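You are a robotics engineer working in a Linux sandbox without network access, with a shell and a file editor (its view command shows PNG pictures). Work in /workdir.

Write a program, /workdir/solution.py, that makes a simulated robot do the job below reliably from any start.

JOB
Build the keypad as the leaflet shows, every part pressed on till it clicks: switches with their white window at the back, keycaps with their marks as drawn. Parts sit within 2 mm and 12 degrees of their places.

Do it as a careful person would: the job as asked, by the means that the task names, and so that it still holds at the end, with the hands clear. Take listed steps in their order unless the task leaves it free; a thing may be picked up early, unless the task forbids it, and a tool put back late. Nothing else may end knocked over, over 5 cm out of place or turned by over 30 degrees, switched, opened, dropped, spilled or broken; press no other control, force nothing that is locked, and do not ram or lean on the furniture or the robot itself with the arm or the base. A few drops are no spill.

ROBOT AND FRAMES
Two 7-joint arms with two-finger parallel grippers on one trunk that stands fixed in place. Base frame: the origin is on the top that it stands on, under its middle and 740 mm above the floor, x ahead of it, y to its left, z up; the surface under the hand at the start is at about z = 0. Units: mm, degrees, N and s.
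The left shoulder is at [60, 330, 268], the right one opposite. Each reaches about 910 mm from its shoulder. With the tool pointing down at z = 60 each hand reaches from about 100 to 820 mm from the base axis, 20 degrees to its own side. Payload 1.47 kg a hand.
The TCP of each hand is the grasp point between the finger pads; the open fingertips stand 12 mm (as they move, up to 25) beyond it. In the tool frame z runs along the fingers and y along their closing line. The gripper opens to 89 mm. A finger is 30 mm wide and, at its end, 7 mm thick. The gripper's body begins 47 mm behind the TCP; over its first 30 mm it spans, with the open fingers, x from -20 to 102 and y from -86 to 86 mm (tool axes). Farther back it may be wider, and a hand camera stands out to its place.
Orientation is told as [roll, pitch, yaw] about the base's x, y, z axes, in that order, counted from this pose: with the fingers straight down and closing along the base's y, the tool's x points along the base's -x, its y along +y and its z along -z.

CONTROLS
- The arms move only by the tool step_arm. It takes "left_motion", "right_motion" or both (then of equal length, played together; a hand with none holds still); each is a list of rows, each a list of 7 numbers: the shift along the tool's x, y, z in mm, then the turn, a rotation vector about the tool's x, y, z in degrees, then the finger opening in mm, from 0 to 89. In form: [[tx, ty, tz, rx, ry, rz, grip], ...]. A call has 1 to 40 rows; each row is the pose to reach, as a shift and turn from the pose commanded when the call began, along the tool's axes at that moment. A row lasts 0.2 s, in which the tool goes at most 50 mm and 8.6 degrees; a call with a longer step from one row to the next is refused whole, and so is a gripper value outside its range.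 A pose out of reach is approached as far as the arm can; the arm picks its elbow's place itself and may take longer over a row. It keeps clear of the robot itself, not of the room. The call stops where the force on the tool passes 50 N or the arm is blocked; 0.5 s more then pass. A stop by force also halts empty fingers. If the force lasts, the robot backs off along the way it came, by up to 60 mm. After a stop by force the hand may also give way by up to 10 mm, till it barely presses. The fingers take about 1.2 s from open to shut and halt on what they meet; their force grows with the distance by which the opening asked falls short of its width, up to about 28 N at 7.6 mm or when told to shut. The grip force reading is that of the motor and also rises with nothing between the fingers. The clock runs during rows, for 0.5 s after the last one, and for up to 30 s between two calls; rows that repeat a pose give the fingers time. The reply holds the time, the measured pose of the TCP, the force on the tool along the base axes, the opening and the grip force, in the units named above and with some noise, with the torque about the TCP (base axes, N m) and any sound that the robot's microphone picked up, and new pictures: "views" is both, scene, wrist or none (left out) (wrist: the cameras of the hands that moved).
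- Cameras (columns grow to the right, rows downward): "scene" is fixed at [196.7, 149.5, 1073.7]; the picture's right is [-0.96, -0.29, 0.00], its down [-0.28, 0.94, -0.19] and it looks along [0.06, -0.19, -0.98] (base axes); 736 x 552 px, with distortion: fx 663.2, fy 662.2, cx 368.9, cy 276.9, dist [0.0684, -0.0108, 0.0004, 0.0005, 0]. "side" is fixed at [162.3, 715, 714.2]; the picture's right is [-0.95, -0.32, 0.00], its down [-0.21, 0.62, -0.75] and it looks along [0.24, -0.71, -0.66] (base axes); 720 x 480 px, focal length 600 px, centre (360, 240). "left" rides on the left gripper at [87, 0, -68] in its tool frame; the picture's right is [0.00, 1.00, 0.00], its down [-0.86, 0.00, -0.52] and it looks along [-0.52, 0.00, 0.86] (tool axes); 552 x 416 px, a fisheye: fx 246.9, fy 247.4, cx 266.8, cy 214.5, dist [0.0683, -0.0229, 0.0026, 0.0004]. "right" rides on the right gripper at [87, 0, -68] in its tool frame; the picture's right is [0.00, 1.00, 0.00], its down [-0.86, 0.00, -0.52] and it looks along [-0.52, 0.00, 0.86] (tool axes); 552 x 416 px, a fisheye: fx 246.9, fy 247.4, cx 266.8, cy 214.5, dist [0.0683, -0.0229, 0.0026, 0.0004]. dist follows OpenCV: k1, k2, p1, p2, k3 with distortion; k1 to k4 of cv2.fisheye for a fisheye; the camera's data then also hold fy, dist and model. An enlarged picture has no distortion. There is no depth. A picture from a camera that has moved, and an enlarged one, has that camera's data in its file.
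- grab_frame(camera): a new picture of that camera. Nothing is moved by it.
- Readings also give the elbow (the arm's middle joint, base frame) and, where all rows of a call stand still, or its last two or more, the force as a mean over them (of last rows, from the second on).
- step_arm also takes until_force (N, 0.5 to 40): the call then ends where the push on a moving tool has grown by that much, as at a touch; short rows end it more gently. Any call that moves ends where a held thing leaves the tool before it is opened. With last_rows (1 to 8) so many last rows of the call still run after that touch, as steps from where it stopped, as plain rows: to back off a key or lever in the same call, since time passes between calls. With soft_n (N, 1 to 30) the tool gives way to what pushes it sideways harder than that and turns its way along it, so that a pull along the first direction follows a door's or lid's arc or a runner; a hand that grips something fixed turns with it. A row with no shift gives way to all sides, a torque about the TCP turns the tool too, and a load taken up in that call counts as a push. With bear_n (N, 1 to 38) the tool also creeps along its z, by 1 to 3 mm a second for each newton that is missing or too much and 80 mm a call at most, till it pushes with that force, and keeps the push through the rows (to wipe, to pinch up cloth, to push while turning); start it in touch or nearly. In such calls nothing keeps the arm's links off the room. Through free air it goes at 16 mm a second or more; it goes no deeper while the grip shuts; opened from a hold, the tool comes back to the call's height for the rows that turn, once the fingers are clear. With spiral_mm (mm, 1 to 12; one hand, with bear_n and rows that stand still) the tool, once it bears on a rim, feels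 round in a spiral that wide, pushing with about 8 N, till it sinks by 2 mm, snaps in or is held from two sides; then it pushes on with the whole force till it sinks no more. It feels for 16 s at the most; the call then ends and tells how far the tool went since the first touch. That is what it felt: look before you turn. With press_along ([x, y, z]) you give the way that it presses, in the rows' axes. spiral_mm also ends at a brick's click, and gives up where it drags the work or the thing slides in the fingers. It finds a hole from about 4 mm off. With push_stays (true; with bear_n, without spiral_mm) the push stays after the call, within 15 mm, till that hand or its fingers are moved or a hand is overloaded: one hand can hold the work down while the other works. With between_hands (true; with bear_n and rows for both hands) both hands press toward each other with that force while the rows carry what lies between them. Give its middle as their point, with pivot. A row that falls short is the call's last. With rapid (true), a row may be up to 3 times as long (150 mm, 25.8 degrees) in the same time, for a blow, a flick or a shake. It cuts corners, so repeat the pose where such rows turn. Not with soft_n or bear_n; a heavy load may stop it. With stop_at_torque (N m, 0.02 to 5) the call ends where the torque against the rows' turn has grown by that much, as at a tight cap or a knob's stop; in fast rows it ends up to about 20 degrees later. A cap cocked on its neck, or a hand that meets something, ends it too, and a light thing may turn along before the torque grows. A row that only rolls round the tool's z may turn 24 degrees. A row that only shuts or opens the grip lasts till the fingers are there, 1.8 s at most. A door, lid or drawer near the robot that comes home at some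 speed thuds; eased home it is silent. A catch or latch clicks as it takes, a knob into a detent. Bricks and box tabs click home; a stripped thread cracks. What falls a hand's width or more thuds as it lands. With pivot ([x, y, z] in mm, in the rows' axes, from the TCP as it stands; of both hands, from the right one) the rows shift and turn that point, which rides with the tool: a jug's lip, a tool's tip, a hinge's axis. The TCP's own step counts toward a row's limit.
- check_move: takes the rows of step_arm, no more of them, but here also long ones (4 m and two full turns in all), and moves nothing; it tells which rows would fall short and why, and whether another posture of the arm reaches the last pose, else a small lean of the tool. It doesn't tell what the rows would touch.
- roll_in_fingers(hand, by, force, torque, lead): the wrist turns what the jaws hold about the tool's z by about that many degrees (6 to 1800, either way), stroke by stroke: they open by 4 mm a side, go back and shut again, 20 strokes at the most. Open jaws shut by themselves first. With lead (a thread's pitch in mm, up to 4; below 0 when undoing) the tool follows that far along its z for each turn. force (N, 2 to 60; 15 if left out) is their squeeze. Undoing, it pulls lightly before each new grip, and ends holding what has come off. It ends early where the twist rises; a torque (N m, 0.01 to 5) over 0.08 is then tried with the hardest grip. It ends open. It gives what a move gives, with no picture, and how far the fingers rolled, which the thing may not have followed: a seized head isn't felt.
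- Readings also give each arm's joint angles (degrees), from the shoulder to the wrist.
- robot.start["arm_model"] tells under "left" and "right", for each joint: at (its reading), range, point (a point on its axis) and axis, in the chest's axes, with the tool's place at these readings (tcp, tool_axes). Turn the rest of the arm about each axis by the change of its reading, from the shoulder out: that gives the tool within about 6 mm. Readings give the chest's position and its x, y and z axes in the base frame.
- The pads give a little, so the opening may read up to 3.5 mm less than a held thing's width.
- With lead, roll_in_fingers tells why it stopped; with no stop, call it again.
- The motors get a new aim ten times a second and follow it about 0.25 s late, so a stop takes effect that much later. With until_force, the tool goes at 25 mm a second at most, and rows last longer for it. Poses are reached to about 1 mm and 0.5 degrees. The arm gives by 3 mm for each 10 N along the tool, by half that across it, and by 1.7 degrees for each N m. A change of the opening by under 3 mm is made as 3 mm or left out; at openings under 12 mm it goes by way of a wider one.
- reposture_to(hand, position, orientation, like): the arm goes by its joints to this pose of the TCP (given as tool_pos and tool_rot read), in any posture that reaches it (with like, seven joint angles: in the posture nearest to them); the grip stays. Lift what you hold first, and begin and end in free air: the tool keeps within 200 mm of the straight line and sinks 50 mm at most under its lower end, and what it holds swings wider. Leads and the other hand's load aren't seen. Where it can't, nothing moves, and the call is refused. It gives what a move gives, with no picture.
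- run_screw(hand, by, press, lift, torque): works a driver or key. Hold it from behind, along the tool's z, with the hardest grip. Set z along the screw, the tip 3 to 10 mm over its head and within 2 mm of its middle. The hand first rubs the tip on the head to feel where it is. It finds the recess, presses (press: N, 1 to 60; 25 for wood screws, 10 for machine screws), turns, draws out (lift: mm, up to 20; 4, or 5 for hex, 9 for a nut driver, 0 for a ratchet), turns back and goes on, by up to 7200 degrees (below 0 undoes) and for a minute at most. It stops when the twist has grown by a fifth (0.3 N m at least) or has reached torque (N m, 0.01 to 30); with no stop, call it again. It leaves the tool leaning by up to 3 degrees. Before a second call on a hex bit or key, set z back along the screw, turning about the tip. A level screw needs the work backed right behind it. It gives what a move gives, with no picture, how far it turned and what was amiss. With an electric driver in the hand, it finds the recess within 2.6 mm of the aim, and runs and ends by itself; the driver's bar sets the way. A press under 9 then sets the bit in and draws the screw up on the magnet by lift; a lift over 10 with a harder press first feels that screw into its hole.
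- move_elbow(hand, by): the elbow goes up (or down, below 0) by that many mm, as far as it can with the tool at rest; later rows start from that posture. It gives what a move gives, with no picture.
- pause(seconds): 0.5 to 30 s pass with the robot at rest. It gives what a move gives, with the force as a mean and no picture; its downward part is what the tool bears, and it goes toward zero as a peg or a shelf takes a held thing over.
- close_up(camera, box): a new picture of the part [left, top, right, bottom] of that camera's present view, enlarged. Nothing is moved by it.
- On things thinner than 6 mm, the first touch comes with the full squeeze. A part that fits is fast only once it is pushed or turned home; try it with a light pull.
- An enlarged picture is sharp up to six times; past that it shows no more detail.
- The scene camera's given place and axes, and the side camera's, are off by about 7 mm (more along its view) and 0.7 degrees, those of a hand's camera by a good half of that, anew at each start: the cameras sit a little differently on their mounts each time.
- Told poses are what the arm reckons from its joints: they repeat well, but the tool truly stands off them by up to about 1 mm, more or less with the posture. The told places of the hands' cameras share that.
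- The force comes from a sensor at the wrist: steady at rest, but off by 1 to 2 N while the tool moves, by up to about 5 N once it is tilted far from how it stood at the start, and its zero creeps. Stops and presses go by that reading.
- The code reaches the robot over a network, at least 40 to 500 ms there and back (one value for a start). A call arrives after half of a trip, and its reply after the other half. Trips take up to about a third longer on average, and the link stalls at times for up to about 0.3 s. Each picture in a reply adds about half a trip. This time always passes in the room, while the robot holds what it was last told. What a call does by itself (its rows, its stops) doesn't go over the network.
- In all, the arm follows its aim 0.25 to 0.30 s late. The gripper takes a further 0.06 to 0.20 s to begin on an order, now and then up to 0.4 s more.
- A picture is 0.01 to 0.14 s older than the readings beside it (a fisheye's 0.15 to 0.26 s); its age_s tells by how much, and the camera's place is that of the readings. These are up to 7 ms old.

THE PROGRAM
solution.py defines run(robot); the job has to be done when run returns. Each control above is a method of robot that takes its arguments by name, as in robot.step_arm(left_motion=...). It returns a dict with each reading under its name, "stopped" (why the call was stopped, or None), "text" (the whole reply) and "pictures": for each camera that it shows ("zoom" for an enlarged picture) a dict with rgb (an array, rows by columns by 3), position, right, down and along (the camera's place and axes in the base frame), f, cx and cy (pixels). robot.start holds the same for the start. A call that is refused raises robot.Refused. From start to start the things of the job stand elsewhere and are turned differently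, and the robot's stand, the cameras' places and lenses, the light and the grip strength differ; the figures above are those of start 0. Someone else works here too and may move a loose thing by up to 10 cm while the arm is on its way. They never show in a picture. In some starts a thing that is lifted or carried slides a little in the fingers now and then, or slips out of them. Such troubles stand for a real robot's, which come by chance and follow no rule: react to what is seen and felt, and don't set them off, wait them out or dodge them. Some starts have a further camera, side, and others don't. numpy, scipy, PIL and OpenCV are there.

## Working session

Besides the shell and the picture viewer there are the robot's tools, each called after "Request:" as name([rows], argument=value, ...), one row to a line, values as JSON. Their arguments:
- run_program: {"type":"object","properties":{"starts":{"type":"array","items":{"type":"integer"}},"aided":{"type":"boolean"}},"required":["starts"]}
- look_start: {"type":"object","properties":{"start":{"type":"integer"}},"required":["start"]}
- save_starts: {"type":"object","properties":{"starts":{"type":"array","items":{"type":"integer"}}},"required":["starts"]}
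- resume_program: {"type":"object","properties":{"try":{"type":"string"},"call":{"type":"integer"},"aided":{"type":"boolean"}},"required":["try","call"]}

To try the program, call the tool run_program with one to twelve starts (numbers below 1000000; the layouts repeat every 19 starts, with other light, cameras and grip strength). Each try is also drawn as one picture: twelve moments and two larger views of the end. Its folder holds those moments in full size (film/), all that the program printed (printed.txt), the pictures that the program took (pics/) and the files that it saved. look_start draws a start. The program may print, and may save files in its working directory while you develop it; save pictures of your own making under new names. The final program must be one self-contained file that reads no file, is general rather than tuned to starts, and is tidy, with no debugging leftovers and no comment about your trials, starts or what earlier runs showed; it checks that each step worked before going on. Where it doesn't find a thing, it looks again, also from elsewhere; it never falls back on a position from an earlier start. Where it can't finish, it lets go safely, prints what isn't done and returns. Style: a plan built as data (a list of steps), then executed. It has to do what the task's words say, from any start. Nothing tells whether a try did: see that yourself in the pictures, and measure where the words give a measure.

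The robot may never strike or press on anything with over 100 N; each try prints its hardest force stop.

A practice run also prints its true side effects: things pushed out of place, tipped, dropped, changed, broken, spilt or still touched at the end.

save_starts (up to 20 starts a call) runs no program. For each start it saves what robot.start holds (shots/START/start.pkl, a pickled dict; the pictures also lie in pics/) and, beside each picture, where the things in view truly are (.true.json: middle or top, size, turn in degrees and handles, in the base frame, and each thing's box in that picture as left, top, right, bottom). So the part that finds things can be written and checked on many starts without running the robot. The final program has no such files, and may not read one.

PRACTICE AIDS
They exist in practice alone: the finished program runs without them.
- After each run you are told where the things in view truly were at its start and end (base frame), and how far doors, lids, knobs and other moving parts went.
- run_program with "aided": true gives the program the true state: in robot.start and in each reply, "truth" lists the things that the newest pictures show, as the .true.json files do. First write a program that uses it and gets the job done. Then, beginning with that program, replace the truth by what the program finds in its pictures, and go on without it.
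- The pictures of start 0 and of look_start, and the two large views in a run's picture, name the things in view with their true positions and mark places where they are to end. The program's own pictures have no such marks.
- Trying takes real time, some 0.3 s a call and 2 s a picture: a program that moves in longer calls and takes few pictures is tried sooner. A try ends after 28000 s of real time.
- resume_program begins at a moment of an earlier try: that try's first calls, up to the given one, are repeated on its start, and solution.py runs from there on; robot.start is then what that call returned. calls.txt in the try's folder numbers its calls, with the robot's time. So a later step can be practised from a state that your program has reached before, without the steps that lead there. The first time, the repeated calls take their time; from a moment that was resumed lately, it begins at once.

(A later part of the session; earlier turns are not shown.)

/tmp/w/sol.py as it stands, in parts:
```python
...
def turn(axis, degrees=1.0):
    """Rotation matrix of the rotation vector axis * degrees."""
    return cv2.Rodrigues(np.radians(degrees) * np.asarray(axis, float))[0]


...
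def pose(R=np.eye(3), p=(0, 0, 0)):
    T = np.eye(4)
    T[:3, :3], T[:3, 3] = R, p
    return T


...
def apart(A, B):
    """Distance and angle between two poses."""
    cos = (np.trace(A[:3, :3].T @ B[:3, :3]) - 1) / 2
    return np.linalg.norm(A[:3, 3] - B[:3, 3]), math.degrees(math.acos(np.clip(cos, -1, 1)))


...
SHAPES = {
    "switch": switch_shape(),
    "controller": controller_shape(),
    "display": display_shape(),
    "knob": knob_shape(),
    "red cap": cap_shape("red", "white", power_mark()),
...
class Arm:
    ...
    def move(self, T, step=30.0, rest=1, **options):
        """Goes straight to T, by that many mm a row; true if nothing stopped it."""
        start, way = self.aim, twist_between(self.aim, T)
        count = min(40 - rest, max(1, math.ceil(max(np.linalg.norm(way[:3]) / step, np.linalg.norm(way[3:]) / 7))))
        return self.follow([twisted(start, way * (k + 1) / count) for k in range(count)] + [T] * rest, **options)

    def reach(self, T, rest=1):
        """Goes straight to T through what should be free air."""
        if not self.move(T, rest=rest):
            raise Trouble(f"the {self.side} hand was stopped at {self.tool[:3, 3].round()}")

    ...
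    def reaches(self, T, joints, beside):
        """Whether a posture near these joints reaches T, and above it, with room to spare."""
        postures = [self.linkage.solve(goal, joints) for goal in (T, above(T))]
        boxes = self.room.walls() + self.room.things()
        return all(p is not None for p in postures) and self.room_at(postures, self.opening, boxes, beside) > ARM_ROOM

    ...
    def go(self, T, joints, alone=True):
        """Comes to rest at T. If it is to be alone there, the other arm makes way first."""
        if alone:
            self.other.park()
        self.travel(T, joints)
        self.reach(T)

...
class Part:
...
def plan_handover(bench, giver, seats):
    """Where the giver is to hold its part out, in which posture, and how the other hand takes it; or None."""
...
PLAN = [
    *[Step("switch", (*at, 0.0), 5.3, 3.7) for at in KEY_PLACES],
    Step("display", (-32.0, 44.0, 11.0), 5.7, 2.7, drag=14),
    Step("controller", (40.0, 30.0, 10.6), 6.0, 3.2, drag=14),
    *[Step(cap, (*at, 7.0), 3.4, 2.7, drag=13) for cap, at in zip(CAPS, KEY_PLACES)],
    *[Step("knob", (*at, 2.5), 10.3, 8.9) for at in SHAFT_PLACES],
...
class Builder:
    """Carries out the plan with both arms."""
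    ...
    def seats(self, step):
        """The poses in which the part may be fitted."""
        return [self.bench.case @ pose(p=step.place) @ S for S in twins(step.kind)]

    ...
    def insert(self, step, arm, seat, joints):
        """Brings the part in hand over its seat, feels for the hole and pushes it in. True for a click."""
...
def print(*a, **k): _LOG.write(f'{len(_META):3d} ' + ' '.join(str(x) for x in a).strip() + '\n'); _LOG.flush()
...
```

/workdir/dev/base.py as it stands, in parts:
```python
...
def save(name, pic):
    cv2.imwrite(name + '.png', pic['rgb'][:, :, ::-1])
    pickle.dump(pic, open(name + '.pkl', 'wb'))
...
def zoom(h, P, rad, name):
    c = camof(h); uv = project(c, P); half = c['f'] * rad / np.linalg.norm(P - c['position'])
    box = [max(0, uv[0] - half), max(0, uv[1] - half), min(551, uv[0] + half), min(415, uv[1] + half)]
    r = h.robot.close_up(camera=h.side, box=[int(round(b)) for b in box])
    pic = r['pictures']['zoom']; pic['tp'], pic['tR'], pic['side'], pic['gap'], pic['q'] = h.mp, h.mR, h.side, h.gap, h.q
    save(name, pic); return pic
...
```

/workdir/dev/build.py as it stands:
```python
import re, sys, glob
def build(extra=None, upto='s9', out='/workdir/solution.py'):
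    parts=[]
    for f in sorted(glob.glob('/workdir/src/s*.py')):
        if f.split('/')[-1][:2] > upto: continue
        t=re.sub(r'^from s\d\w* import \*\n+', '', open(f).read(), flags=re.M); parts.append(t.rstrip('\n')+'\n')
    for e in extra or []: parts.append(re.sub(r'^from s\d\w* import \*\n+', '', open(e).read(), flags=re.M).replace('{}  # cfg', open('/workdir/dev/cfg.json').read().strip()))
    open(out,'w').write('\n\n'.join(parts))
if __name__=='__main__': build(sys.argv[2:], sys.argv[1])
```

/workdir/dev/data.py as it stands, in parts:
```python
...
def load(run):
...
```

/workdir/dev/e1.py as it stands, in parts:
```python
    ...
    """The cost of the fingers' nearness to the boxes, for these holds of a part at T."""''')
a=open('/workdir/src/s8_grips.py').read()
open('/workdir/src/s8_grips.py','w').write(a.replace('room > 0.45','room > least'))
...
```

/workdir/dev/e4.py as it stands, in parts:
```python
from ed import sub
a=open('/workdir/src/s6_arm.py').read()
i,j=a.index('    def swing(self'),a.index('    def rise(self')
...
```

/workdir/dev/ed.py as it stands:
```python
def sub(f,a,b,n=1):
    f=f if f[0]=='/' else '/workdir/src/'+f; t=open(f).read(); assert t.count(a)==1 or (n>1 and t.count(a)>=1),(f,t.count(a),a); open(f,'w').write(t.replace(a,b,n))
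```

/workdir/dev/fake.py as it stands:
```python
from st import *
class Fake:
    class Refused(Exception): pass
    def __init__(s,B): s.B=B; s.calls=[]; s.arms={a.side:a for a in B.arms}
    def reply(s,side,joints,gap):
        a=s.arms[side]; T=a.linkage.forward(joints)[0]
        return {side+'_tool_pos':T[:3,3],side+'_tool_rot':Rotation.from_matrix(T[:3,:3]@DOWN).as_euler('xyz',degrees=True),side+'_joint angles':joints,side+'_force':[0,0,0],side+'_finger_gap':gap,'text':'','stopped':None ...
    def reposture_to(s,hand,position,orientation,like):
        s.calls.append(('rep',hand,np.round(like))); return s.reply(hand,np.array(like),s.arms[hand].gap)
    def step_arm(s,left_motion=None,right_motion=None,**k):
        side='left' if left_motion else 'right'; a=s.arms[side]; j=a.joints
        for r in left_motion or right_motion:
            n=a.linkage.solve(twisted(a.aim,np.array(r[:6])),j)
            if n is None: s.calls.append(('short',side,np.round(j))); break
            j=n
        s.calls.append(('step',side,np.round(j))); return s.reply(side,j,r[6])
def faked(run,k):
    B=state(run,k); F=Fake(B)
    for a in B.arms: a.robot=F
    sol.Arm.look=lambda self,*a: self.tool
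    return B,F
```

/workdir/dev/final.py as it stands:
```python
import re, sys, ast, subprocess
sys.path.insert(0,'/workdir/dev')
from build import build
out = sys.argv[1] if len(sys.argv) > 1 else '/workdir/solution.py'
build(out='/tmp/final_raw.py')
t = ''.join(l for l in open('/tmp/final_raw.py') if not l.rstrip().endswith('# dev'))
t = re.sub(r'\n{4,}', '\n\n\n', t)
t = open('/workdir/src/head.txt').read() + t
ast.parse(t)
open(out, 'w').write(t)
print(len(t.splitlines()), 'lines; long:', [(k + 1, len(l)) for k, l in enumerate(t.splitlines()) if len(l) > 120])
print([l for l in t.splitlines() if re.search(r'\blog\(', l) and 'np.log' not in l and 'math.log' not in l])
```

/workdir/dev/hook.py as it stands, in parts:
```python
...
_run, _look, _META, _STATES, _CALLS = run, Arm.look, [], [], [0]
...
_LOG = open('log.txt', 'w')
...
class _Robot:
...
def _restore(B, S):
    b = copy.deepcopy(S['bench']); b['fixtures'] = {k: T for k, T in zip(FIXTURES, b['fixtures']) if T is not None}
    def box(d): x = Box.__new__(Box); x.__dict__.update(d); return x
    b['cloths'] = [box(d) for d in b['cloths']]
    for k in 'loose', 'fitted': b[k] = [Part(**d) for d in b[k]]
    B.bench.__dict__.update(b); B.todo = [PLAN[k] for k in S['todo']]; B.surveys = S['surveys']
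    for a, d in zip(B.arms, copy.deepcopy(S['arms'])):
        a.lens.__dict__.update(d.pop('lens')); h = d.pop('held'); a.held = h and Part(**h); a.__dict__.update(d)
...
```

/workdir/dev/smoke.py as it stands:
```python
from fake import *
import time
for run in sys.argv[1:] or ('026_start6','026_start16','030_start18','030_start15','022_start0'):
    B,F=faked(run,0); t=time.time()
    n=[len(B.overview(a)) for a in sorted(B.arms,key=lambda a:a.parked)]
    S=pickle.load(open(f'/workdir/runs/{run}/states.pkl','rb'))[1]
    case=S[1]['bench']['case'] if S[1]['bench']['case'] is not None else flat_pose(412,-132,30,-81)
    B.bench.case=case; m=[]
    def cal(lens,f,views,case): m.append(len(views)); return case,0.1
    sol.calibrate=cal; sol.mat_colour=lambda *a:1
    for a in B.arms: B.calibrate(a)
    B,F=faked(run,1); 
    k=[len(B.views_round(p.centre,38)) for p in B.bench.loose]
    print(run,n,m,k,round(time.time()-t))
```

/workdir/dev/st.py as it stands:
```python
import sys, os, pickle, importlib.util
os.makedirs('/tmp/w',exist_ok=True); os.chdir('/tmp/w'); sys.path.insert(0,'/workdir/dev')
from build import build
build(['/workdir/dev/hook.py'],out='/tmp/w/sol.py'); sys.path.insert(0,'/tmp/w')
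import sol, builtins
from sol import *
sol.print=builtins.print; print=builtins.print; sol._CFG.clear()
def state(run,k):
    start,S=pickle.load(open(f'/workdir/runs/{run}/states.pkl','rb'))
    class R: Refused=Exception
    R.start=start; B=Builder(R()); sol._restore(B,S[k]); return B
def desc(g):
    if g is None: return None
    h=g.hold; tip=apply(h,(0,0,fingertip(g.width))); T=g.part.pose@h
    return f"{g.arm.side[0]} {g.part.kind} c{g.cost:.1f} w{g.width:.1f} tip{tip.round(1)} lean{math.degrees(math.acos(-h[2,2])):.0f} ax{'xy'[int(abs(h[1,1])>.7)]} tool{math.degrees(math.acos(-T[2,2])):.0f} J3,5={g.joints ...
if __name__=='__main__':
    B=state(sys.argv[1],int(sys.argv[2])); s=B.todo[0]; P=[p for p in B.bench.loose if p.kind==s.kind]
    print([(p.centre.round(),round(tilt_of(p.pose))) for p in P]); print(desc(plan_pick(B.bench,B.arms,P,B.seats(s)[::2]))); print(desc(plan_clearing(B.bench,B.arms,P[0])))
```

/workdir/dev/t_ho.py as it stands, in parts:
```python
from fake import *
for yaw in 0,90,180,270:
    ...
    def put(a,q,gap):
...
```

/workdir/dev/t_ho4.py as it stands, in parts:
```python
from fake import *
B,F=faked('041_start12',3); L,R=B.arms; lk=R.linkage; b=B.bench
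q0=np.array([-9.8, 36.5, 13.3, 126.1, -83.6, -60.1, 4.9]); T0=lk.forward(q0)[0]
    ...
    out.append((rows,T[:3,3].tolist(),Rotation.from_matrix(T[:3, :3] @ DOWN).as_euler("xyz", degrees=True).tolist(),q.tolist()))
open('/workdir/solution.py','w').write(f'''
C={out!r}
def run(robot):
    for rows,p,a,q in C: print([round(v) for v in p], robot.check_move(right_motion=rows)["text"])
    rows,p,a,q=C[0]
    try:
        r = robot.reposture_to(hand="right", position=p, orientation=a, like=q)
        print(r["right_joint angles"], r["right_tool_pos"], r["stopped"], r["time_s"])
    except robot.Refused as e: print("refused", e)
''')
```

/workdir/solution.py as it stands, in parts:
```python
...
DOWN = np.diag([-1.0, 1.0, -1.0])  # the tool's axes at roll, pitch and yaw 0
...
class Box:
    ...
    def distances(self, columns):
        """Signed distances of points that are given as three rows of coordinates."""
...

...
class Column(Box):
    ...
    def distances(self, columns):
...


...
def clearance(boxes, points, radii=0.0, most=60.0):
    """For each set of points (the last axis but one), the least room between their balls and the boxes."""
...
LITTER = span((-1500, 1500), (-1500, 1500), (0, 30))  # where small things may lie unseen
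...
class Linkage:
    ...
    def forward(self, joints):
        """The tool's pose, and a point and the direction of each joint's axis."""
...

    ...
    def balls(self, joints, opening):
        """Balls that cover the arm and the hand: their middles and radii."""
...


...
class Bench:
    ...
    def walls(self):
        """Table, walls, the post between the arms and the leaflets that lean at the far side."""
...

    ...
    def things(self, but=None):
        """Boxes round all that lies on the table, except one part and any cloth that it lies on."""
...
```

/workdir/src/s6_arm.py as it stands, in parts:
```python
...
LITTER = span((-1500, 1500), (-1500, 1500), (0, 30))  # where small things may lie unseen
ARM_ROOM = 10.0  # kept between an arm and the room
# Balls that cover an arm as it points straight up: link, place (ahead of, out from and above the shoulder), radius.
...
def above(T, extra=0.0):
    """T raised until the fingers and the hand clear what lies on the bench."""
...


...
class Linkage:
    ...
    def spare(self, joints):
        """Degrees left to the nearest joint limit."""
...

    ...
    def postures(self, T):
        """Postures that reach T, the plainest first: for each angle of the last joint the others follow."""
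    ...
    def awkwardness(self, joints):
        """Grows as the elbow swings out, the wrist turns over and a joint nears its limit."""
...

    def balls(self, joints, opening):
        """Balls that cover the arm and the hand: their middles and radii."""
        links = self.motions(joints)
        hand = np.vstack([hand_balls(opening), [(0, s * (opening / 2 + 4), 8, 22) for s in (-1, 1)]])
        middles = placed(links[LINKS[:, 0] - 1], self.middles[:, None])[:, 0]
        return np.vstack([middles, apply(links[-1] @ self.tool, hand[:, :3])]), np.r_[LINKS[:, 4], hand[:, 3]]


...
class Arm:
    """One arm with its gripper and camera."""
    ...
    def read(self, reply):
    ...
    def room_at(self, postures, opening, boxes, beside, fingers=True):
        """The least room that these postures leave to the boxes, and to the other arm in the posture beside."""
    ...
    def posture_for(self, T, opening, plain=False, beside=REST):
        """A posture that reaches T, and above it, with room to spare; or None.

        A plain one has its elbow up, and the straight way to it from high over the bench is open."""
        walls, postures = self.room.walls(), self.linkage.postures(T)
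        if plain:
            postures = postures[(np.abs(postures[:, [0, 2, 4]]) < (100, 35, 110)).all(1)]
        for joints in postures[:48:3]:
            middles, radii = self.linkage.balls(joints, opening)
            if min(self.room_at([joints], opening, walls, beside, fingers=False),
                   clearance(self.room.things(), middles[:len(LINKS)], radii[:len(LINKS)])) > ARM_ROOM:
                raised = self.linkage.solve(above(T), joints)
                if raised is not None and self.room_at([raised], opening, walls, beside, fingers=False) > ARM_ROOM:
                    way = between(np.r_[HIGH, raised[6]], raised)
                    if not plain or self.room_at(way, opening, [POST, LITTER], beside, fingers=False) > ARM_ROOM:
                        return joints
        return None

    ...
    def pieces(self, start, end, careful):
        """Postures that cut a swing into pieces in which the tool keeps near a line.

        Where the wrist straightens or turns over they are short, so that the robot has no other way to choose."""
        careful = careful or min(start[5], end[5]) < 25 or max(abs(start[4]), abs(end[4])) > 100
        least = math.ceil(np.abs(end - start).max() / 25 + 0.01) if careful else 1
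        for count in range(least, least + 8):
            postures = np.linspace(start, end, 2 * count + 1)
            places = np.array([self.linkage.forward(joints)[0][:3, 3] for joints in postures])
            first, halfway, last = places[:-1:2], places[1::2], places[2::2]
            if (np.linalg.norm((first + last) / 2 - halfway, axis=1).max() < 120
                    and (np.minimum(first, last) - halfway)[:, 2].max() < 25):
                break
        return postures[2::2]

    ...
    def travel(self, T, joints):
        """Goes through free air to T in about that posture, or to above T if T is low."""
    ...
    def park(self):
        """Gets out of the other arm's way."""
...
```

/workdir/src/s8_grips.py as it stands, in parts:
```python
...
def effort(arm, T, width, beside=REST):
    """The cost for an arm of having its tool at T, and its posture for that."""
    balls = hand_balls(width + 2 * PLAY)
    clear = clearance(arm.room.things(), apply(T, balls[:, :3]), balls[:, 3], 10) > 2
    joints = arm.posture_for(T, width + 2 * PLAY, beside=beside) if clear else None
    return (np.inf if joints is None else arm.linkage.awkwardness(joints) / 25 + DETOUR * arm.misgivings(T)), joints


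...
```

```bash
cd /workdir/dev; cat > t_ho5.py <<'E'
from fake import *
B,F=faked('041_start12',3); L,R=B.arms; lk=R.linkage; b=B.bench
print(lk.limits.T)
q0=np.array([-9.8, 36.5, 13.3, 126.1, -83.6, -60.1, 4.9]); T0=lk.forward(q0)[0]
L.joints=np.array([11.4, 9.9, 0.3, 151.8, 101.3, 86.4, -72.3]); L.gap=13.5; R.gap=20
q1=np.array([-10,41,4,152,-95,-85,-12.]); out=[]
for q in np.linspace(q0,q1,9)[1:]:
    T=lk.forward(q)[0]; m,r=lk.balls(q,20); o,s=L.linkage.balls(L.joints,13.5)
    gaps=np.linalg.norm(m[:,None]-o,axis=-1)-r[:,None]-s
    d=lk.foot.distances(np.float32(m[10:].T))-r[10:]
    own=(np.linalg.norm(m[15:,None]-m[:11],axis=-1)-r[15:,None]-r[:11]).min()
    print(q.round(),T[:3,3].round(),'other',gaps.min().round(),'foot',d.min().round(),10+d.argmin(),'hand-arm',own.round(),'walls',round(float(clearance(b.walls()+b.things()+[LITTER],m,r))))
    out.append((T[:3,3].tolist(),Rotation.from_matrix(T[:3, :3] @ DOWN).as_euler("xyz", degrees=True).tolist(),q.tolist()))
open('/workdir/solution.py','w').write(f'''
C={out!r}
def run(robot):
  for p,a,q in C:
    try:
        r = robot.reposture_to(hand="right", position=p, orientation=a, like=q)
        print([round(v) for v in q], r["right_joint angles"], r["stopped"], r["time_s"])
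        if r["stopped"]: break
    except robot.Refused as e: print("refused", e)
''')
E
python t_ho5.py
```

```text
[[-175. -116. -175.   -3. -175.  -95. -175.]
 [ 175.  118.  175.  181.  175.  178.  175.]]
[-10.  37.  12. 129. -85. -63.   3.] [468. -60. 156.] other 74.0 foot 247.0 13 hand-arm 20.0 walls 60
[-10.  38.  11. 133. -86. -66.   1.] [442. -66. 151.] other 59.0 foot 231.0 13 hand-arm 16.0 walls 60
[-10.  38.  10. 136. -88. -69.  -1.] [417. -71. 149.] other 49.0 foot 216.0 13 hand-arm 13.0 walls 52
[-10.  39.   9. 139. -89. -73.  -4.] [393. -77. 150.] other 46.0 foot 199.0 12 hand-arm 10.0 walls 43
[-10.  39.   7. 142. -91. -76.  -6.] [370. -83. 152.] other 50.0 foot 178.0 12 hand-arm 6.0 walls 34
[-10.  40.   6. 146. -92. -79.  -8.] [349. -89. 157.] other 56.0 foot 157.0 12 hand-arm 3.0 walls 24
[-10.  40.   5. 149. -94. -82. -10.] [329. -96. 164.] other 63.0 foot 135.0 12 hand-arm -1.0 walls 16
[-10.  41.   4. 152. -95. -85. -12.] [ 311. -102.  173.] other 75.0 foot 114.0 12 hand-arm -4.0 walls 10
```

Request:
resume_program(try="043_start126", call=474)

```text
start 126: the program ran to its end; ended at 698 s after 8 calls; force stops 0; side effects: kp switch is still touched; picture: runs/048_start126/film.png
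truly, at the start (base frame, mm): keypad case middle [380.0, 27.0, 26.0], turned 99.0 degrees; key switch middle [277.0, 368.0, 8.0], turned -179.0 degrees; key switch middle [285.0, 215.0, 19.0], turned 0.0 degrees; key switch middle [247.0, 140.0, 17.0], turned -56.0 degrees; key switch middle [409.0, 232.0, 17.0], turned 11.0 degrees; key switch middle [355.0, 215.0, 19.0], turned 0.0 degrees; key switch middle [391.0, 168.0, 17.0], turned 87.0 degrees; red keycap middle [340.0, -195.0, 13.0], turned -90.0 degrees; white keycap middle [298.0, -129.0, 13.0], turned 54.0 degrees; blue keycap middle [335.0, -277.0, 13.0], turned -70.0 degrees; yellow keycap middle [196.0, -268.0, 8.0], turned -73.0 degrees; grey keycap middle [340.0, -140.0, 13.0], turned -90.0 degrees; green keycap middle [254.0, -204.0, 13.0], turned 1.0 degrees; knurled knob middle [387.0, -130.0, 16.0], turned -115.0 degrees; knurled knob middle [388.0, -281.0, 16.0], turned -71.0 degrees; controller module middle [326.0, 330.0, 14.0], turned -64.0 degrees
truly, at the end (base frame, mm): keypad case middle [380.0, 27.0, 26.0], turned 99.0 degrees; key switch middle [360.0, -1.0, 175.0], turned -170.0 degrees; key switch middle [380.0, 14.0, 31.0], turned 99.0 degrees; key switch middle [429.0, -17.0, 31.0], turned 99.0 degrees; key switch middle [383.0, -5.0, 31.0], turned 99.0 degrees; key switch middle [426.0, 2.0, 31.0], turned 99.0 degrees; key switch middle [386.0, -23.0, 31.0], turned 98.0 degrees; red keycap middle [340.0, -195.0, 13.0], turned -90.0 degrees; white keycap middle [298.0, -129.0, 13.0], turned 54.0 degrees; blue keycap middle [335.0, -277.0, 13.0], turned -70.0 degrees; yellow keycap middle [196.0, -268.0, 8.0], turned -73.0 degrees; grey keycap middle [340.0, -140.0, 13.0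], turned -90.0 degrees; green keycap middle [254.0, -204.0, 13.0], turned 1.0 degrees; knurled knob middle [387.0, -130.0, 16.0], turned -115.0 degrees; knurled knob middle [388.0, -281.0, 16.0], turned -71.0 degrees; controller module middle [326.0, 331.0, 14.0], turned -64.0 degrees
[-10, 37, 12, 129, -85, -63, 3] [-10.7, 37.0, 13.2, 129.5, -85.1, -62.5, 2.7] None 691.5
[-10, 38, 11, 133, -86, -66, 1] [-10.5, 37.7, 11.8, 132.8, -86.3, -65.8, 0.5] None 692.4
[-10, 38, 10, 136, -88, -69, -1] [-11.6, 38.3, 11.6, 135.9, -88.3, -68.4, -1.5] None 693.3
[-10, 39, 9, 139, -89, -73, -4] [-10.6, 38.7, 9.3, 139.2, -89.4, -72.1, -3.6] None 694.2
[-10, 39, 7, 142, -91, -76, -6] [-11.8, 39.5, 9.2, 142.3, -91.3, -74.6, -6.0] None 695.1
[-10, 40, 6, 146, -92, -79, -8] [-11.1, 39.8, 7.4, 145.7, -92.2, -78.0, -8.0] None 696.0
[-10, 40, 5, 149, -94, -82, -10] [-10.1, 40.4, 5.3, 148.7, -93.6, -81.7, -9.7] None 696.9
[-10, 41, 4, 152, -95, -85, -12] [-11.5, 40.6, 5.1, 152.4, -95.3, -83.9, -11.7] None 697.8
```

```bash
cd /workdir; cp bak/final_v1.py solution.py
```

```text
(no output)
```

```bash
cd /workdir/dev; cat > t_ho6.py <<'E'
from fake import *
B,F=faked('041_start12',3); L,R=B.arms; lk=R.linkage; b=B.bench
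q0=np.array([-9.8, 36.5, 13.3, 126.1, -83.6, -60.1, 4.9])
q1=np.array([-10,41,4,152,-95,-85,-12.]); out=[]
for q in np.linspace(q0,q1,9):
    T=lk.forward(q)[0]
    out.append((T[:3,3].tolist(),Rotation.from_matrix(T[:3, :3] @ DOWN).as_euler("xyz", degrees=True).tolist(),q.tolist()))
open('/workdir/solution.py','w').write(f'''
C={out!r}
def run(robot):
  t=robot.start["time_s"]; last=0
  for k in [4,0,5,0,6,0,4,8,4,8,2,8,1,7,0,7,0,8]:
    p,a,q=C[k]
    try:
        r = robot.reposture_to(hand="right", position=p, orientation=a, like=q)
        print(last,k, round(max(abs(u-v) for u,v in zip(q,r["right_joint angles"]))), r["stopped"], round(r["time_s"]-t,1)); t=r["time_s"]; last=k
        if r["stopped"]: break
    except robot.Refused as e: print(last,k,"refused", e)
''')
E
python t_ho6.py
```

```text
(no output)
```

Request:
resume_program(try="043_start126", call=474)

```text
start 126: the program ran to its end; ended at 714 s after 18 calls; force stops 0; side effects: kp switch is still touched; pressed on wallx- with the arm or base; picture: runs/049_start126/film.png
truly, at the start (base frame, mm): keypad case middle [380.0, 27.0, 26.0], turned 99.0 degrees; key switch middle [277.0, 368.0, 8.0], turned -179.0 degrees; key switch middle [285.0, 215.0, 19.0], turned 0.0 degrees; key switch middle [247.0, 140.0, 17.0], turned -56.0 degrees; key switch middle [409.0, 232.0, 17.0], turned 11.0 degrees; key switch middle [355.0, 215.0, 19.0], turned 0.0 degrees; key switch middle [391.0, 168.0, 17.0], turned 87.0 degrees; red keycap middle [340.0, -195.0, 13.0], turned -90.0 degrees; white keycap middle [298.0, -129.0, 13.0], turned 54.0 degrees; blue keycap middle [335.0, -277.0, 13.0], turned -70.0 degrees; yellow keycap middle [196.0, -268.0, 8.0], turned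 -73.0 degrees; grey keycap middle [340.0, -140.0, 13.0], turned -90.0 degrees; green keycap middle [254.0, -204.0, 13.0], turned 1.0 degrees; knurled knob middle [387.0, -130.0, 16.0], turned -115.0 degrees; knurled knob middle [388.0, -281.0, 16.0], turned -71.0 degrees; controller module middle [326.0, 330.0, 14.0], turned -64.0 degrees
truly, at the end (base frame, mm): keypad case middle [380.0, 27.0, 26.0], turned 99.0 degrees; key switch middle [360.0, -2.0, 176.0], turned -169.0 degrees; key switch middle [380.0, 14.0, 31.0], turned 99.0 degrees; key switch middle [429.0, -17.0, 31.0], turned 99.0 degrees; key switch middle [383.0, -5.0, 31.0], turned 99.0 degrees; key switch middle [426.0, 2.0, 31.0], turned 99.0 degrees; key switch middle [386.0, -23.0, 31.0], turned 98.0 degrees; red keycap middle [340.0, -195.0, 13.0], turned -90.0 degrees; white keycap middle [298.0, -129.0, 13.0], turned 54.0 degrees; blue keycap middle [335.0, -277.0, 13.0], turned -70.0 degrees; yellow keycap middle [196.0, -268.0, 8.0], turned -73.0 degrees; grey keycap middle [340.0, -140.0, 13.0], turned -90.0 degrees; green keycap middle [254.0, -204.0, 13.0], turned 1.0 degrees; knurled knob middle [387.0, -130.0, 16.0], turned -115.0 degrees; knurled knob middle [388.0, -281.0, 16.0], turned -71.0 degrees; controller module middle [326.0, 331.0, 14.0], turned -64.0 degrees
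0 4 1 None 1.1
4 0 0 None 1.2
0 5 1 None 1.2
5 0 1 None 1.1
0 6 1 None 1.2
6 0 0 None 1.3
0 4 1 None 1.0
4 8 1 None 1.1
8 4 1 None 1.1
4 8 0 None 1.1
8 2 1 None 1.2
2 8 1 None 1.2
8 1 0 None 1.4
1 7 0 None 1.2
7 0 0 None 1.3
0 7 refused it found no way there; nothing moved
0 0 0 None 0.9
0 8 109 stopped (right hand): the arm was blocked (forearm on something outside); the commanded pose is now the measured one 4.6
```

```bash
cd /workdir; cp bak/final_v1.py solution.py
```

```text
(no output)
```

```bash
cd /workdir; cat > /tmp/e.py <<'E'
import sys; sys.path.insert(0,'/workdir/dev')
from ed import sub
f='/workdir/src/s6_arm.py'
sub(f,'''    def balls(self, joints, opening):
''','''    def risk(self, joints):
        """The awkwardness, and more if the way to that posture leads through a straight wrist."""
        return self.awkwardness(joints) + 75 * (joints[5] < STRAIGHT)

    def balls(self, joints, opening):
''')
sub(f,'''ARM_ROOM = 10.0''','''STRAIGHT = 25.0  # the sixth joint's angle below which the wrist is nearly straight, or bent backward
ARM_ROOM = 10.0''')
sub(f,'for joints in postures[:48:3]:','for joints in sorted(postures[:48:3], key=self.linkage.risk):')
sub(f,'''        careful = careful or min(start[5], end[5]) < 25 or max(abs(start[4]), abs(end[4])) > 100
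        least = math.ceil(np.abs(end - start).max() / 25 + 0.01) if careful else 1
''','''        careful = careful or max(abs(start[4]), abs(end[4])) > 100 or self.linkage.spare(end) < 12
        longest = 11 if min(start[5], end[5]) < STRAIGHT else 25 if careful else 360
        least = math.ceil(np.abs(end - start).max() / longest + 0.01)
''')
sub('/workdir/src/s8_grips.py','arm.linkage.awkwardness(joints) / 25','arm.linkage.risk(joints) / 25')
E
python /tmp/e.py; cat > dev/probe.py <<'E'
start,S=pickle.load(open('/workdir/runs/041_start12/states.pkl','rb'))
B=Builder(_Robot(robot,start)); _restore(B,S[3]); L,R=B.arms; b=B.bench
for a in B.arms: a.read(robot.start); a.aim=a.tool; a.opening=a.gap; a.held=None
L.opening=0.0
rng=np.random.default_rng(1); targets=[]
for _ in range(400):
    if len(targets)>=9: break
    q=np.array([rng.uniform(-30,60),rng.uniform(0,50),rng.uniform(-25,25),rng.uniform(100,160),rng.uniform(-120,120),rng.uniform(-86,-30),rng.uniform(-150,150)])
    T=R.linkage.forward(q)[0]
    if 250<T[0,3]<480 and T[2,2]<0.2 and T[2,3]<300 and R.room_at([q],20,b.walls()+b.things()+[LITTER],L.joints)>12 and above(T)[2,3]<T[2,3]+1: targets.append((T,q))
import builtins
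pieces=Arm.pieces
for longest in (11,25):
    def p2(self,s,e,careful,n=longest):
        if n==11: return pieces(self,s,e,careful)
        k=math.ceil(np.abs(e-s).max()/25+.01); return np.linspace(s,e,k+1)[1:] if min(s[5],e[5])<25 else pieces(self,s,e,careful)
    Arm.pieces=p2; c0=_CALLS[0]; print('LONGEST',longest)
    for T,q in targets:
        try: R.park(); R.travel(T,q); print('at',q.round(),np.abs(R.joints-q).max().round())
        except Trouble as t: print('Trouble',t)
    print('calls',_CALLS[0]-c0)
_LOG.close(); L=open('log.txt').read(); sys.stdout.write(str([(part.count('refused'),part.count('deviates'),part.count('Trouble')) for part in L.split('LONGEST')[1:]]))
E
echo '{"probe":1,"dog":420}' > dev/cfg.json; python dev/build.py s9 dev/hook.py
```

```text
(no output)
```

Request:
resume_program(try="043_start126", call=474)

```text
start 126: the program ran to its end; ended at 1203 s after 429 calls; force stops 0; side effects: kp switch is still touched; picture: runs/050_start126/film.png
truly, at the start (base frame, mm): keypad case middle [380.0, 27.0, 26.0], turned 99.0 degrees; key switch middle [277.0, 368.0, 8.0], turned -179.0 degrees; key switch middle [285.0, 215.0, 19.0], turned 0.0 degrees; key switch middle [247.0, 140.0, 17.0], turned -56.0 degrees; key switch middle [409.0, 232.0, 17.0], turned 11.0 degrees; key switch middle [355.0, 215.0, 19.0], turned 0.0 degrees; key switch middle [391.0, 168.0, 17.0], turned 87.0 degrees; red keycap middle [340.0, -195.0, 13.0], turned -90.0 degrees; white keycap middle [298.0, -129.0, 13.0], turned 54.0 degrees; blue keycap middle [335.0, -277.0, 13.0], turned -70.0 degrees; yellow keycap middle [196.0, -268.0, 8.0], turned -73.0 degrees; grey keycap middle [340.0, -140.0, 13.0], turned -90.0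 degrees; green keycap middle [254.0, -204.0, 13.0], turned 1.0 degrees; knurled knob middle [387.0, -130.0, 16.0], turned -115.0 degrees; knurled knob middle [388.0, -281.0, 16.0], turned -71.0 degrees; controller module middle [326.0, 330.0, 14.0], turned -64.0 degrees
truly, at the end (base frame, mm): keypad case middle [380.0, 27.0, 26.0], turned 99.0 degrees; key switch middle [360.0, -2.0, 175.0], turned 169.0 degrees; key switch middle [380.0, 14.0, 31.0], turned 99.0 degrees; key switch middle [429.0, -17.0, 31.0], turned 99.0 degrees; key switch middle [383.0, -5.0, 31.0], turned 99.0 degrees; key switch middle [426.0, 2.0, 31.0], turned 99.0 degrees; key switch middle [386.0, -23.0, 31.0], turned 98.0 degrees; red keycap middle [340.0, -195.0, 13.0], turned -90.0 degrees; white keycap middle [298.0, -129.0, 13.0], turned 54.0 degrees; blue keycap middle [335.0, -277.0, 13.0], turned -70.0 degrees; yellow keycap middle [196.0, -268.0, 8.0], turned -73.0 degrees; grey keycap middle [340.0, -140.0, 13.0], turned -90.0 degrees; green keycap middle [254.0, -204.0, 13.0], turned 1.0 degrees; knurled knob middle [387.0, -130.0, 16.0], turned -115.0 degrees; knurled knob middle [388.0, -281.0, 16.0], turned -71.0 degrees; controller module middle [326.0, 331.0, 14.0], turned -64.0 degrees
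[(0, 0, 0), (0, 0, 0)]
```

```bash
cd /workdir; cp bak/final_v1.py solution.py; sed -E 's/ +/ /g' runs/050_start126/log.txt | cut -c1-170 | head -70
```

```text
 0 LONGEST 11
 0 at [ 15. 1. -0. 158. -51. -44. -17.] 3.0
 0 at [ 9. 34. -17. 123. -115. -81. -85.] 2.0
 0 at [ 13. 19. 6. 115. -96. -59. 42.] 1.0
 0 at [ -18. 40. 9. 125. -114. -77. 75.] 1.0
 0 at [ 7. 24. -1. 152. -87. -62. 10.] 3.0
 0 at [ 15. 5. 1. 147. 120. -59. -61.] 0.0
 0 at [ 34. 10. 7. 149. 104. -77. 97.] 2.0
 0 at [ 40. 12. -10. 157. -33. -70. 66.] 5.0
 0 at [ 53. 4. -17. 158. 99. -78. 142.] 3.0
 0 calls 289
 0 LONGEST 25
 0 at [ 15. 1. -0. 158. -51. -44. -17.] 2.0
 0 at [ 9. 34. -17. 123. -115. -81. -85.] 2.0
 0 at [ 13. 19. 6. 115. -96. -59. 42.] 1.0
 0 at [ -18. 40. 9. 125. -114. -77. 75.] 1.0
 0 at [ 7. 24. -1. 152. -87. -62. 10.] 1.0
 0 at [ 15. 5. 1. 147. 120. -59. -61.] 2.0
 0 at [ 34. 10. 7. 149. 104. -77. 97.] 1.0
 0 at [ 40. 12. -10. 157. -33. -70. 66.] 3.0
 0 at [ 53. 4. -17. 158. 99. -78. 142.] 4.0
 0 calls 140
```

```bash
cd /workdir/dev; echo '{}' > cfg.json; (timeout 200 python smoke.py | grep -v calibrated) & (timeout 200 python t_ho.py | grep giver) ; wait; cd ..; cat > dev/ends.py <<'E'
import sys,glob,json,numpy as np
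from PIL import Image, ImageDraw
runs=sorted(glob.glob('/workdir/runs/'+sys.argv[1]+'*')); n=len(runs); c=min(n,5) if n!=6 else 3; S=1500//c if c>3 else 440
W=Image.new('RGB',(S*c,S*((n+c-1)//c)))
for k,r in enumerate(runs):
    F=sorted(glob.glob(r+'/pics/*zoom.png'),key=lambda f:int(f.split('/')[-1].split('_')[0]))
    im=Image.open(F[-1]).convert('RGB').resize((S,S)); ImageDraw.Draw(im).text((5,5),r.split('/')[-1],fill='yellow'); W.paste(im,(S*(k%c),S*(k//c)))
W.save('/workdir/dev/v.png')
E
python dev/ends.py 043
```

```text
0 giver [ 25.  -3.   2. 169. 141.  79. 144.] [349.  23. 176.] taker [  -1.   25.   12.  129.   74.   92. -108.]
90 giver [ 14.  10.  -2. 152. 101.  87. 108.] [359.  25. 175.] taker [ 11.  10.   1. 152. 101.  86. -72.]
180 giver [ 25.  -3.   2. 169. 141.  79. 144.] [349.  23. 176.] taker [  -1.   25.   12.  129.   74.   92. -108.]
270 giver [ 14.  10.  -2. 152. 101.  87. 108.] [359.  25. 175.] taker [ 11.  10.   1. 152. 101.  86. -72.]
026_start6 [6, 4] [4, 3] [3, 3, 3, 3, 3, 3, 3, 3, 3, 3, 3, 3, 3, 3, 3, 3] 6
026_start16 [6, 4] [4, 3] [3, 3, 3, 3, 3, 3, 3, 3, 3, 3, 3, 3, 3, 3, 3, 3] 6
030_start18 [6, 4] [2, 4] [] 0
030_start15 [6, 4] [4, 2] [] 0
022_start0 [6, 4] [4, 3] [3, 3, 3, 3, 3, 3, 3, 3, 3, 3, 3, 3, 3, 3, 3, 3] 3
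```

View /workdir/dev/v.png

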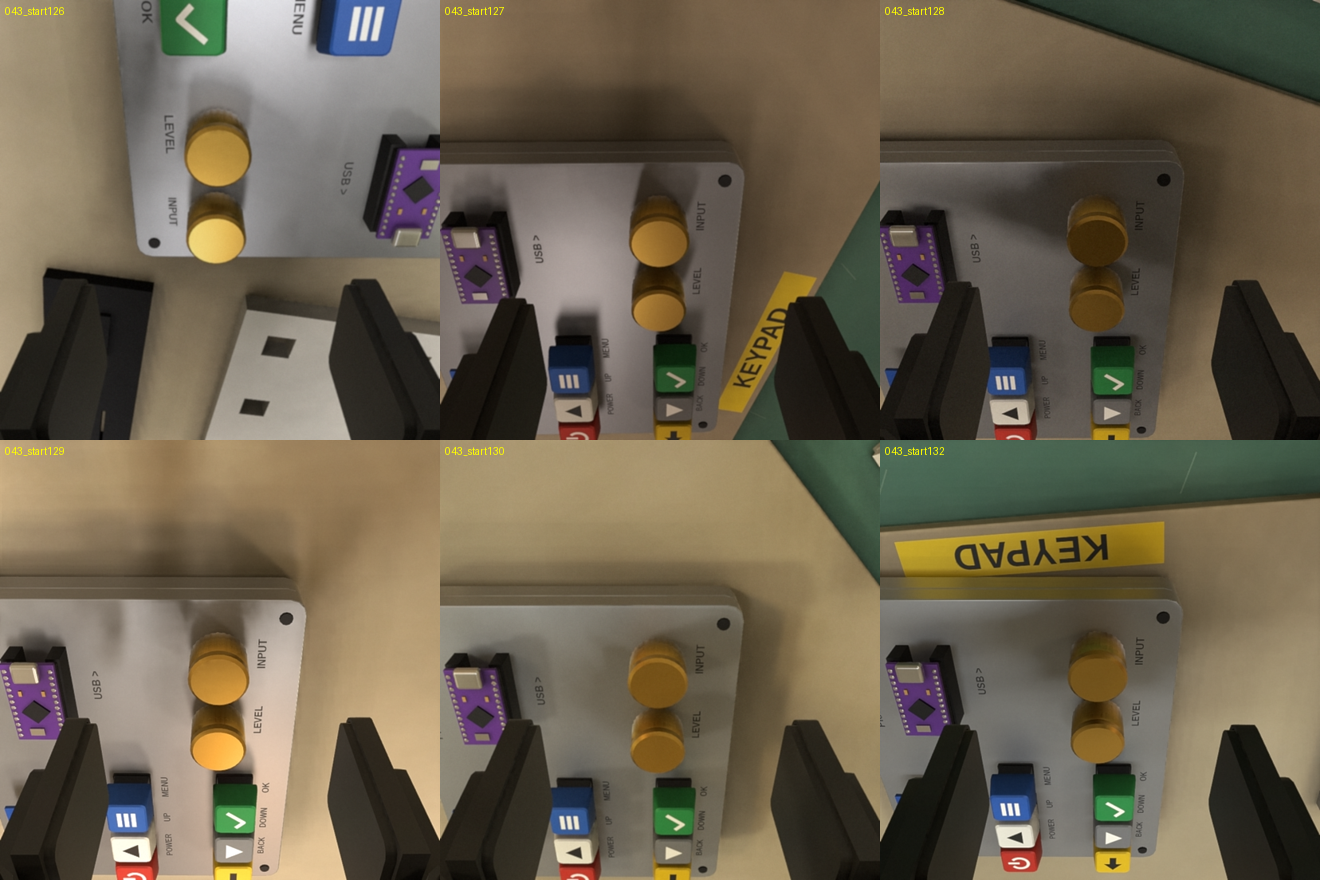

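```bash
cd /workdir; cat > dev/probe.py <<'E'
start,S=pickle.load(open('/workdir/runs/041_start12/states.pkl','rb'))
B=Builder(_Robot(robot,start)); _restore(B,S[3]); L,R=B.arms; b=B.bench
for a in B.arms: a.read(robot.start); a.aim=a.tool; a.opening=a.gap; a.held=None
L.opening=0.0; b.loose=[p for p in b.loose if p.kind!='switch']
cases=[(L,'switch',0,0),(R,'switch',0,0),(R,'switch',90,0),(L,'switch',0,90),(R,'red cap',0,0),(R,'red cap',90,0),(R,'red cap',0,90),(R,'red cap',0,-90),(L,'knob',0,0),(R,'knob',0,90)]
for giver,kind,yaw,lean in cases:
    step=next(s for s in PLAN if s.kind==kind); gap=giver.gap
    Rm=turn(Y,lean)@turn(Z,yaw); giver.held=Part(kind,pose(Rm,Z*23-Rm@SHAPES[kind].centre)); giver.gap={'switch':13.5,'knob':15}.get(kind,17)
    m=plan_handover(b,giver,B.seats(step)[::2]); giver.held=None; giver.gap=gap
    if not m: print('none',giver.side,kind,yaw,lean); continue
    T,j,g=m; print('plan',giver.side,kind,yaw,lean,j.round(),g.joints.round())
    try:
        giver.go(T,j); arm=g.arm; goal=g.part.pose@g.hold
        asides = sorted([goal @ pose(p=(0, y, -75)) for y in (-50, 50)], key=lambda T: -T[2, 3])+[goal @ pose(p=-75 * Z)]
        first = next((T for T in asides if arm.reaches(T, g.joints, giver.joints)), goal @ pose(p=-45 * Z))
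        arm.go(first,g.joints,alone=False); arm.reach(goal@pose(p=-30*Z)); print('   off',np.round(apart(arm.tool,goal@pose(p=-30*Z)),1))
        giver.move(giver.aim@pose(p=-35*Z)); giver.park()
    except Trouble as t: print('Trouble',t)
_LOG.close(); L=open('log.txt').read(); sys.stdout.write(str((L.count('refused'),L.count('deviates'),L.count('Trouble'))))
E
echo '{"probe":1,"dog":420}' > dev/cfg.json; python dev/build.py s9 dev/hook.py
```

```text
(no output)
```

Request:
resume_program(try="043_start126", call=474)

```text
start 126: the program ran to its end; ended at 893 s after 122 calls; force stops 0; side effects: kp switch is still touched; picture: runs/051_start126/film.png
truly, at the start (base frame, mm): keypad case middle [380.0, 27.0, 26.0], turned 99.0 degrees; key switch middle [277.0, 368.0, 8.0], turned -179.0 degrees; key switch middle [285.0, 215.0, 19.0], turned 0.0 degrees; key switch middle [247.0, 140.0, 17.0], turned -56.0 degrees; key switch middle [409.0, 232.0, 17.0], turned 11.0 degrees; key switch middle [355.0, 215.0, 19.0], turned 0.0 degrees; key switch middle [391.0, 168.0, 17.0], turned 87.0 degrees; red keycap middle [340.0, -195.0, 13.0], turned -90.0 degrees; white keycap middle [298.0, -129.0, 13.0], turned 54.0 degrees; blue keycap middle [335.0, -277.0, 13.0], turned -70.0 degrees; yellow keycap middle [196.0, -268.0, 8.0], turned -73.0 degrees; grey keycap middle [340.0, -140.0, 13.0], turned -90.0 degrees; green keycap middle [254.0, -204.0, 13.0], turned 1.0 degrees; knurled knob middle [387.0, -130.0, 16.0], turned -115.0 degrees; knurled knob middle [388.0, -281.0, 16.0], turned -71.0 degrees; controller module middle [326.0, 330.0, 14.0], turned -64.0 degrees
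truly, at the end (base frame, mm): keypad case middle [380.0, 27.0, 26.0], turned 99.0 degrees; key switch middle [395.0, 330.0, 452.0], turned -90.0 degrees; key switch middle [380.0, 14.0, 31.0], turned 99.0 degrees; key switch middle [429.0, -17.0, 31.0], turned 99.0 degrees; key switch middle [383.0, -5.0, 31.0], turned 99.0 degrees; key switch middle [426.0, 2.0, 31.0], turned 99.0 degrees; key switch middle [386.0, -23.0, 31.0], turned 98.0 degrees; red keycap middle [340.0, -195.0, 13.0], turned -90.0 degrees; white keycap middle [298.0, -129.0, 13.0], turned 54.0 degrees; blue keycap middle [335.0, -277.0, 13.0], turned -70.0 degrees; yellow keycap middle [196.0, -268.0, 8.0], turned -73.0 degrees; grey keycap middle [340.0, -140.0, 13.0], turned -90.0 degrees; green keycap middle [254.0, -204.0, 13.0], turned 1.0 degrees; knurled knob middle [387.0, -130.0, 16.0], turned -115.0 degrees; knurled knob middle [388.0, -281.0, 16.0], turned -71.0 degrees; controller module middle [326.0, 331.0, 14.0], turned -64.0 degrees
(0, 0, 0)
```

```bash
cd /workdir; cp bak/final_v1.py solution.py; sed -E 's/ +/ /g' runs/051_start126/log.txt | cut -c1-170 | head -70
```

```text
 0 plan left switch 0 0 [ 26. 13. -15. 148. 97. 91. 20.] [ -5. 23. 15. 132. 73. 92. -64.]
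 0 off [0.6 0.3]
 0 plan right switch 0 0 [ 25. 13. -14. 148. 97. 91. -160.] [ -4. 23. 15. 132. 73. 92. -64.]
 0 off [0.9 0.1]
 0 plan right switch 90 0 [ 25. 13. -14. 148. 97. 91. -160.] [ -4. 23. 15. 132. 73. 92. -64.]
 0 off [0.5 0.2]
 0 none left switch 0 90
 0 plan right red cap 0 0 [ 44. -16. -9. 164. 141. 47. 108.] [ 19. 27. -10. 128. 78. 100. 24.]
 0 off [0.7 0.1]
 0 plan right red cap 90 0 [ 44. -16. -9. 164. 141. 47. 108.] [ 19. 27. -10. 128. 78. 100. 24.]
 0 off [0.4 0.1]
 0 plan right red cap 0 90 [ 8. 27. 9. 111. 55. 96. -128.] [ 40. -15. 1. 143. 24. 40. 160.]
 0 off [0.4 0.3]
 0 plan right red cap 0 -90 [ 8. 27. 9. 111. 55. 96. 52.] [ 40. -15. 1. 143. 24. 40. 160.]
 0 off [0.4 0.2]
 0 plan left knob 0 0 [ -2. 24. 14. 130. 75. 91. -108.] [ 25. -4. -1. 171. 139. 80. -36.]
 0 off [0.5 0.3]
 0 none right knob 0 90
```

```bash
cd /workdir; echo '{}' > dev/cfg.json; python dev/final.py; cp solution.py bak/final_v2.py; cp -r src bak/src_ctx10c; python -c "import ast;ast.parse(open('solution.py').read())"; diff bak/final_v1.py solution.py
```

```text
2309 lines; long: []
[]
965a966
> STRAIGHT = 25.0  # the sixth joint's angle below which the wrist is nearly straight, or bent backward
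1068a1070,1073
>     def risk(self, joints):
>         """The awkwardness, and more if the way to that posture leads through a straight wrist."""
>         return self.awkwardness(joints) + 75 * (joints[5] < STRAIGHT)
> 
1185c1190
<         for joints in postures[:48:3]:
---
>         for joints in sorted(postures[:48:3], key=self.linkage.risk):
1233,1234c1238,1240
<         careful = careful or min(start[5], end[5]) < 25 or max(abs(start[4]), abs(end[4])) > 100
<         least = math.ceil(np.abs(end - start).max() / 25 + 0.01) if careful else 1
---
>         careful = careful or max(abs(start[4]), abs(end[4])) > 100 or self.linkage.spare(end) < 12
>         longest = 11 if min(start[5], end[5]) < STRAIGHT else 25 if careful else 360
>         least = math.ceil(np.abs(end - start).max() / longest + 0.01)
1652c1658
<     return (np.inf if joints is None else arm.linkage.awkwardness(joints) / 25 + DETOUR * arm.misgivings(T)), joints
---
>     return (np.inf if joints is None else arm.linkage.risk(joints) / 25 + DETOUR * arm.misgivings(T)), joints
```

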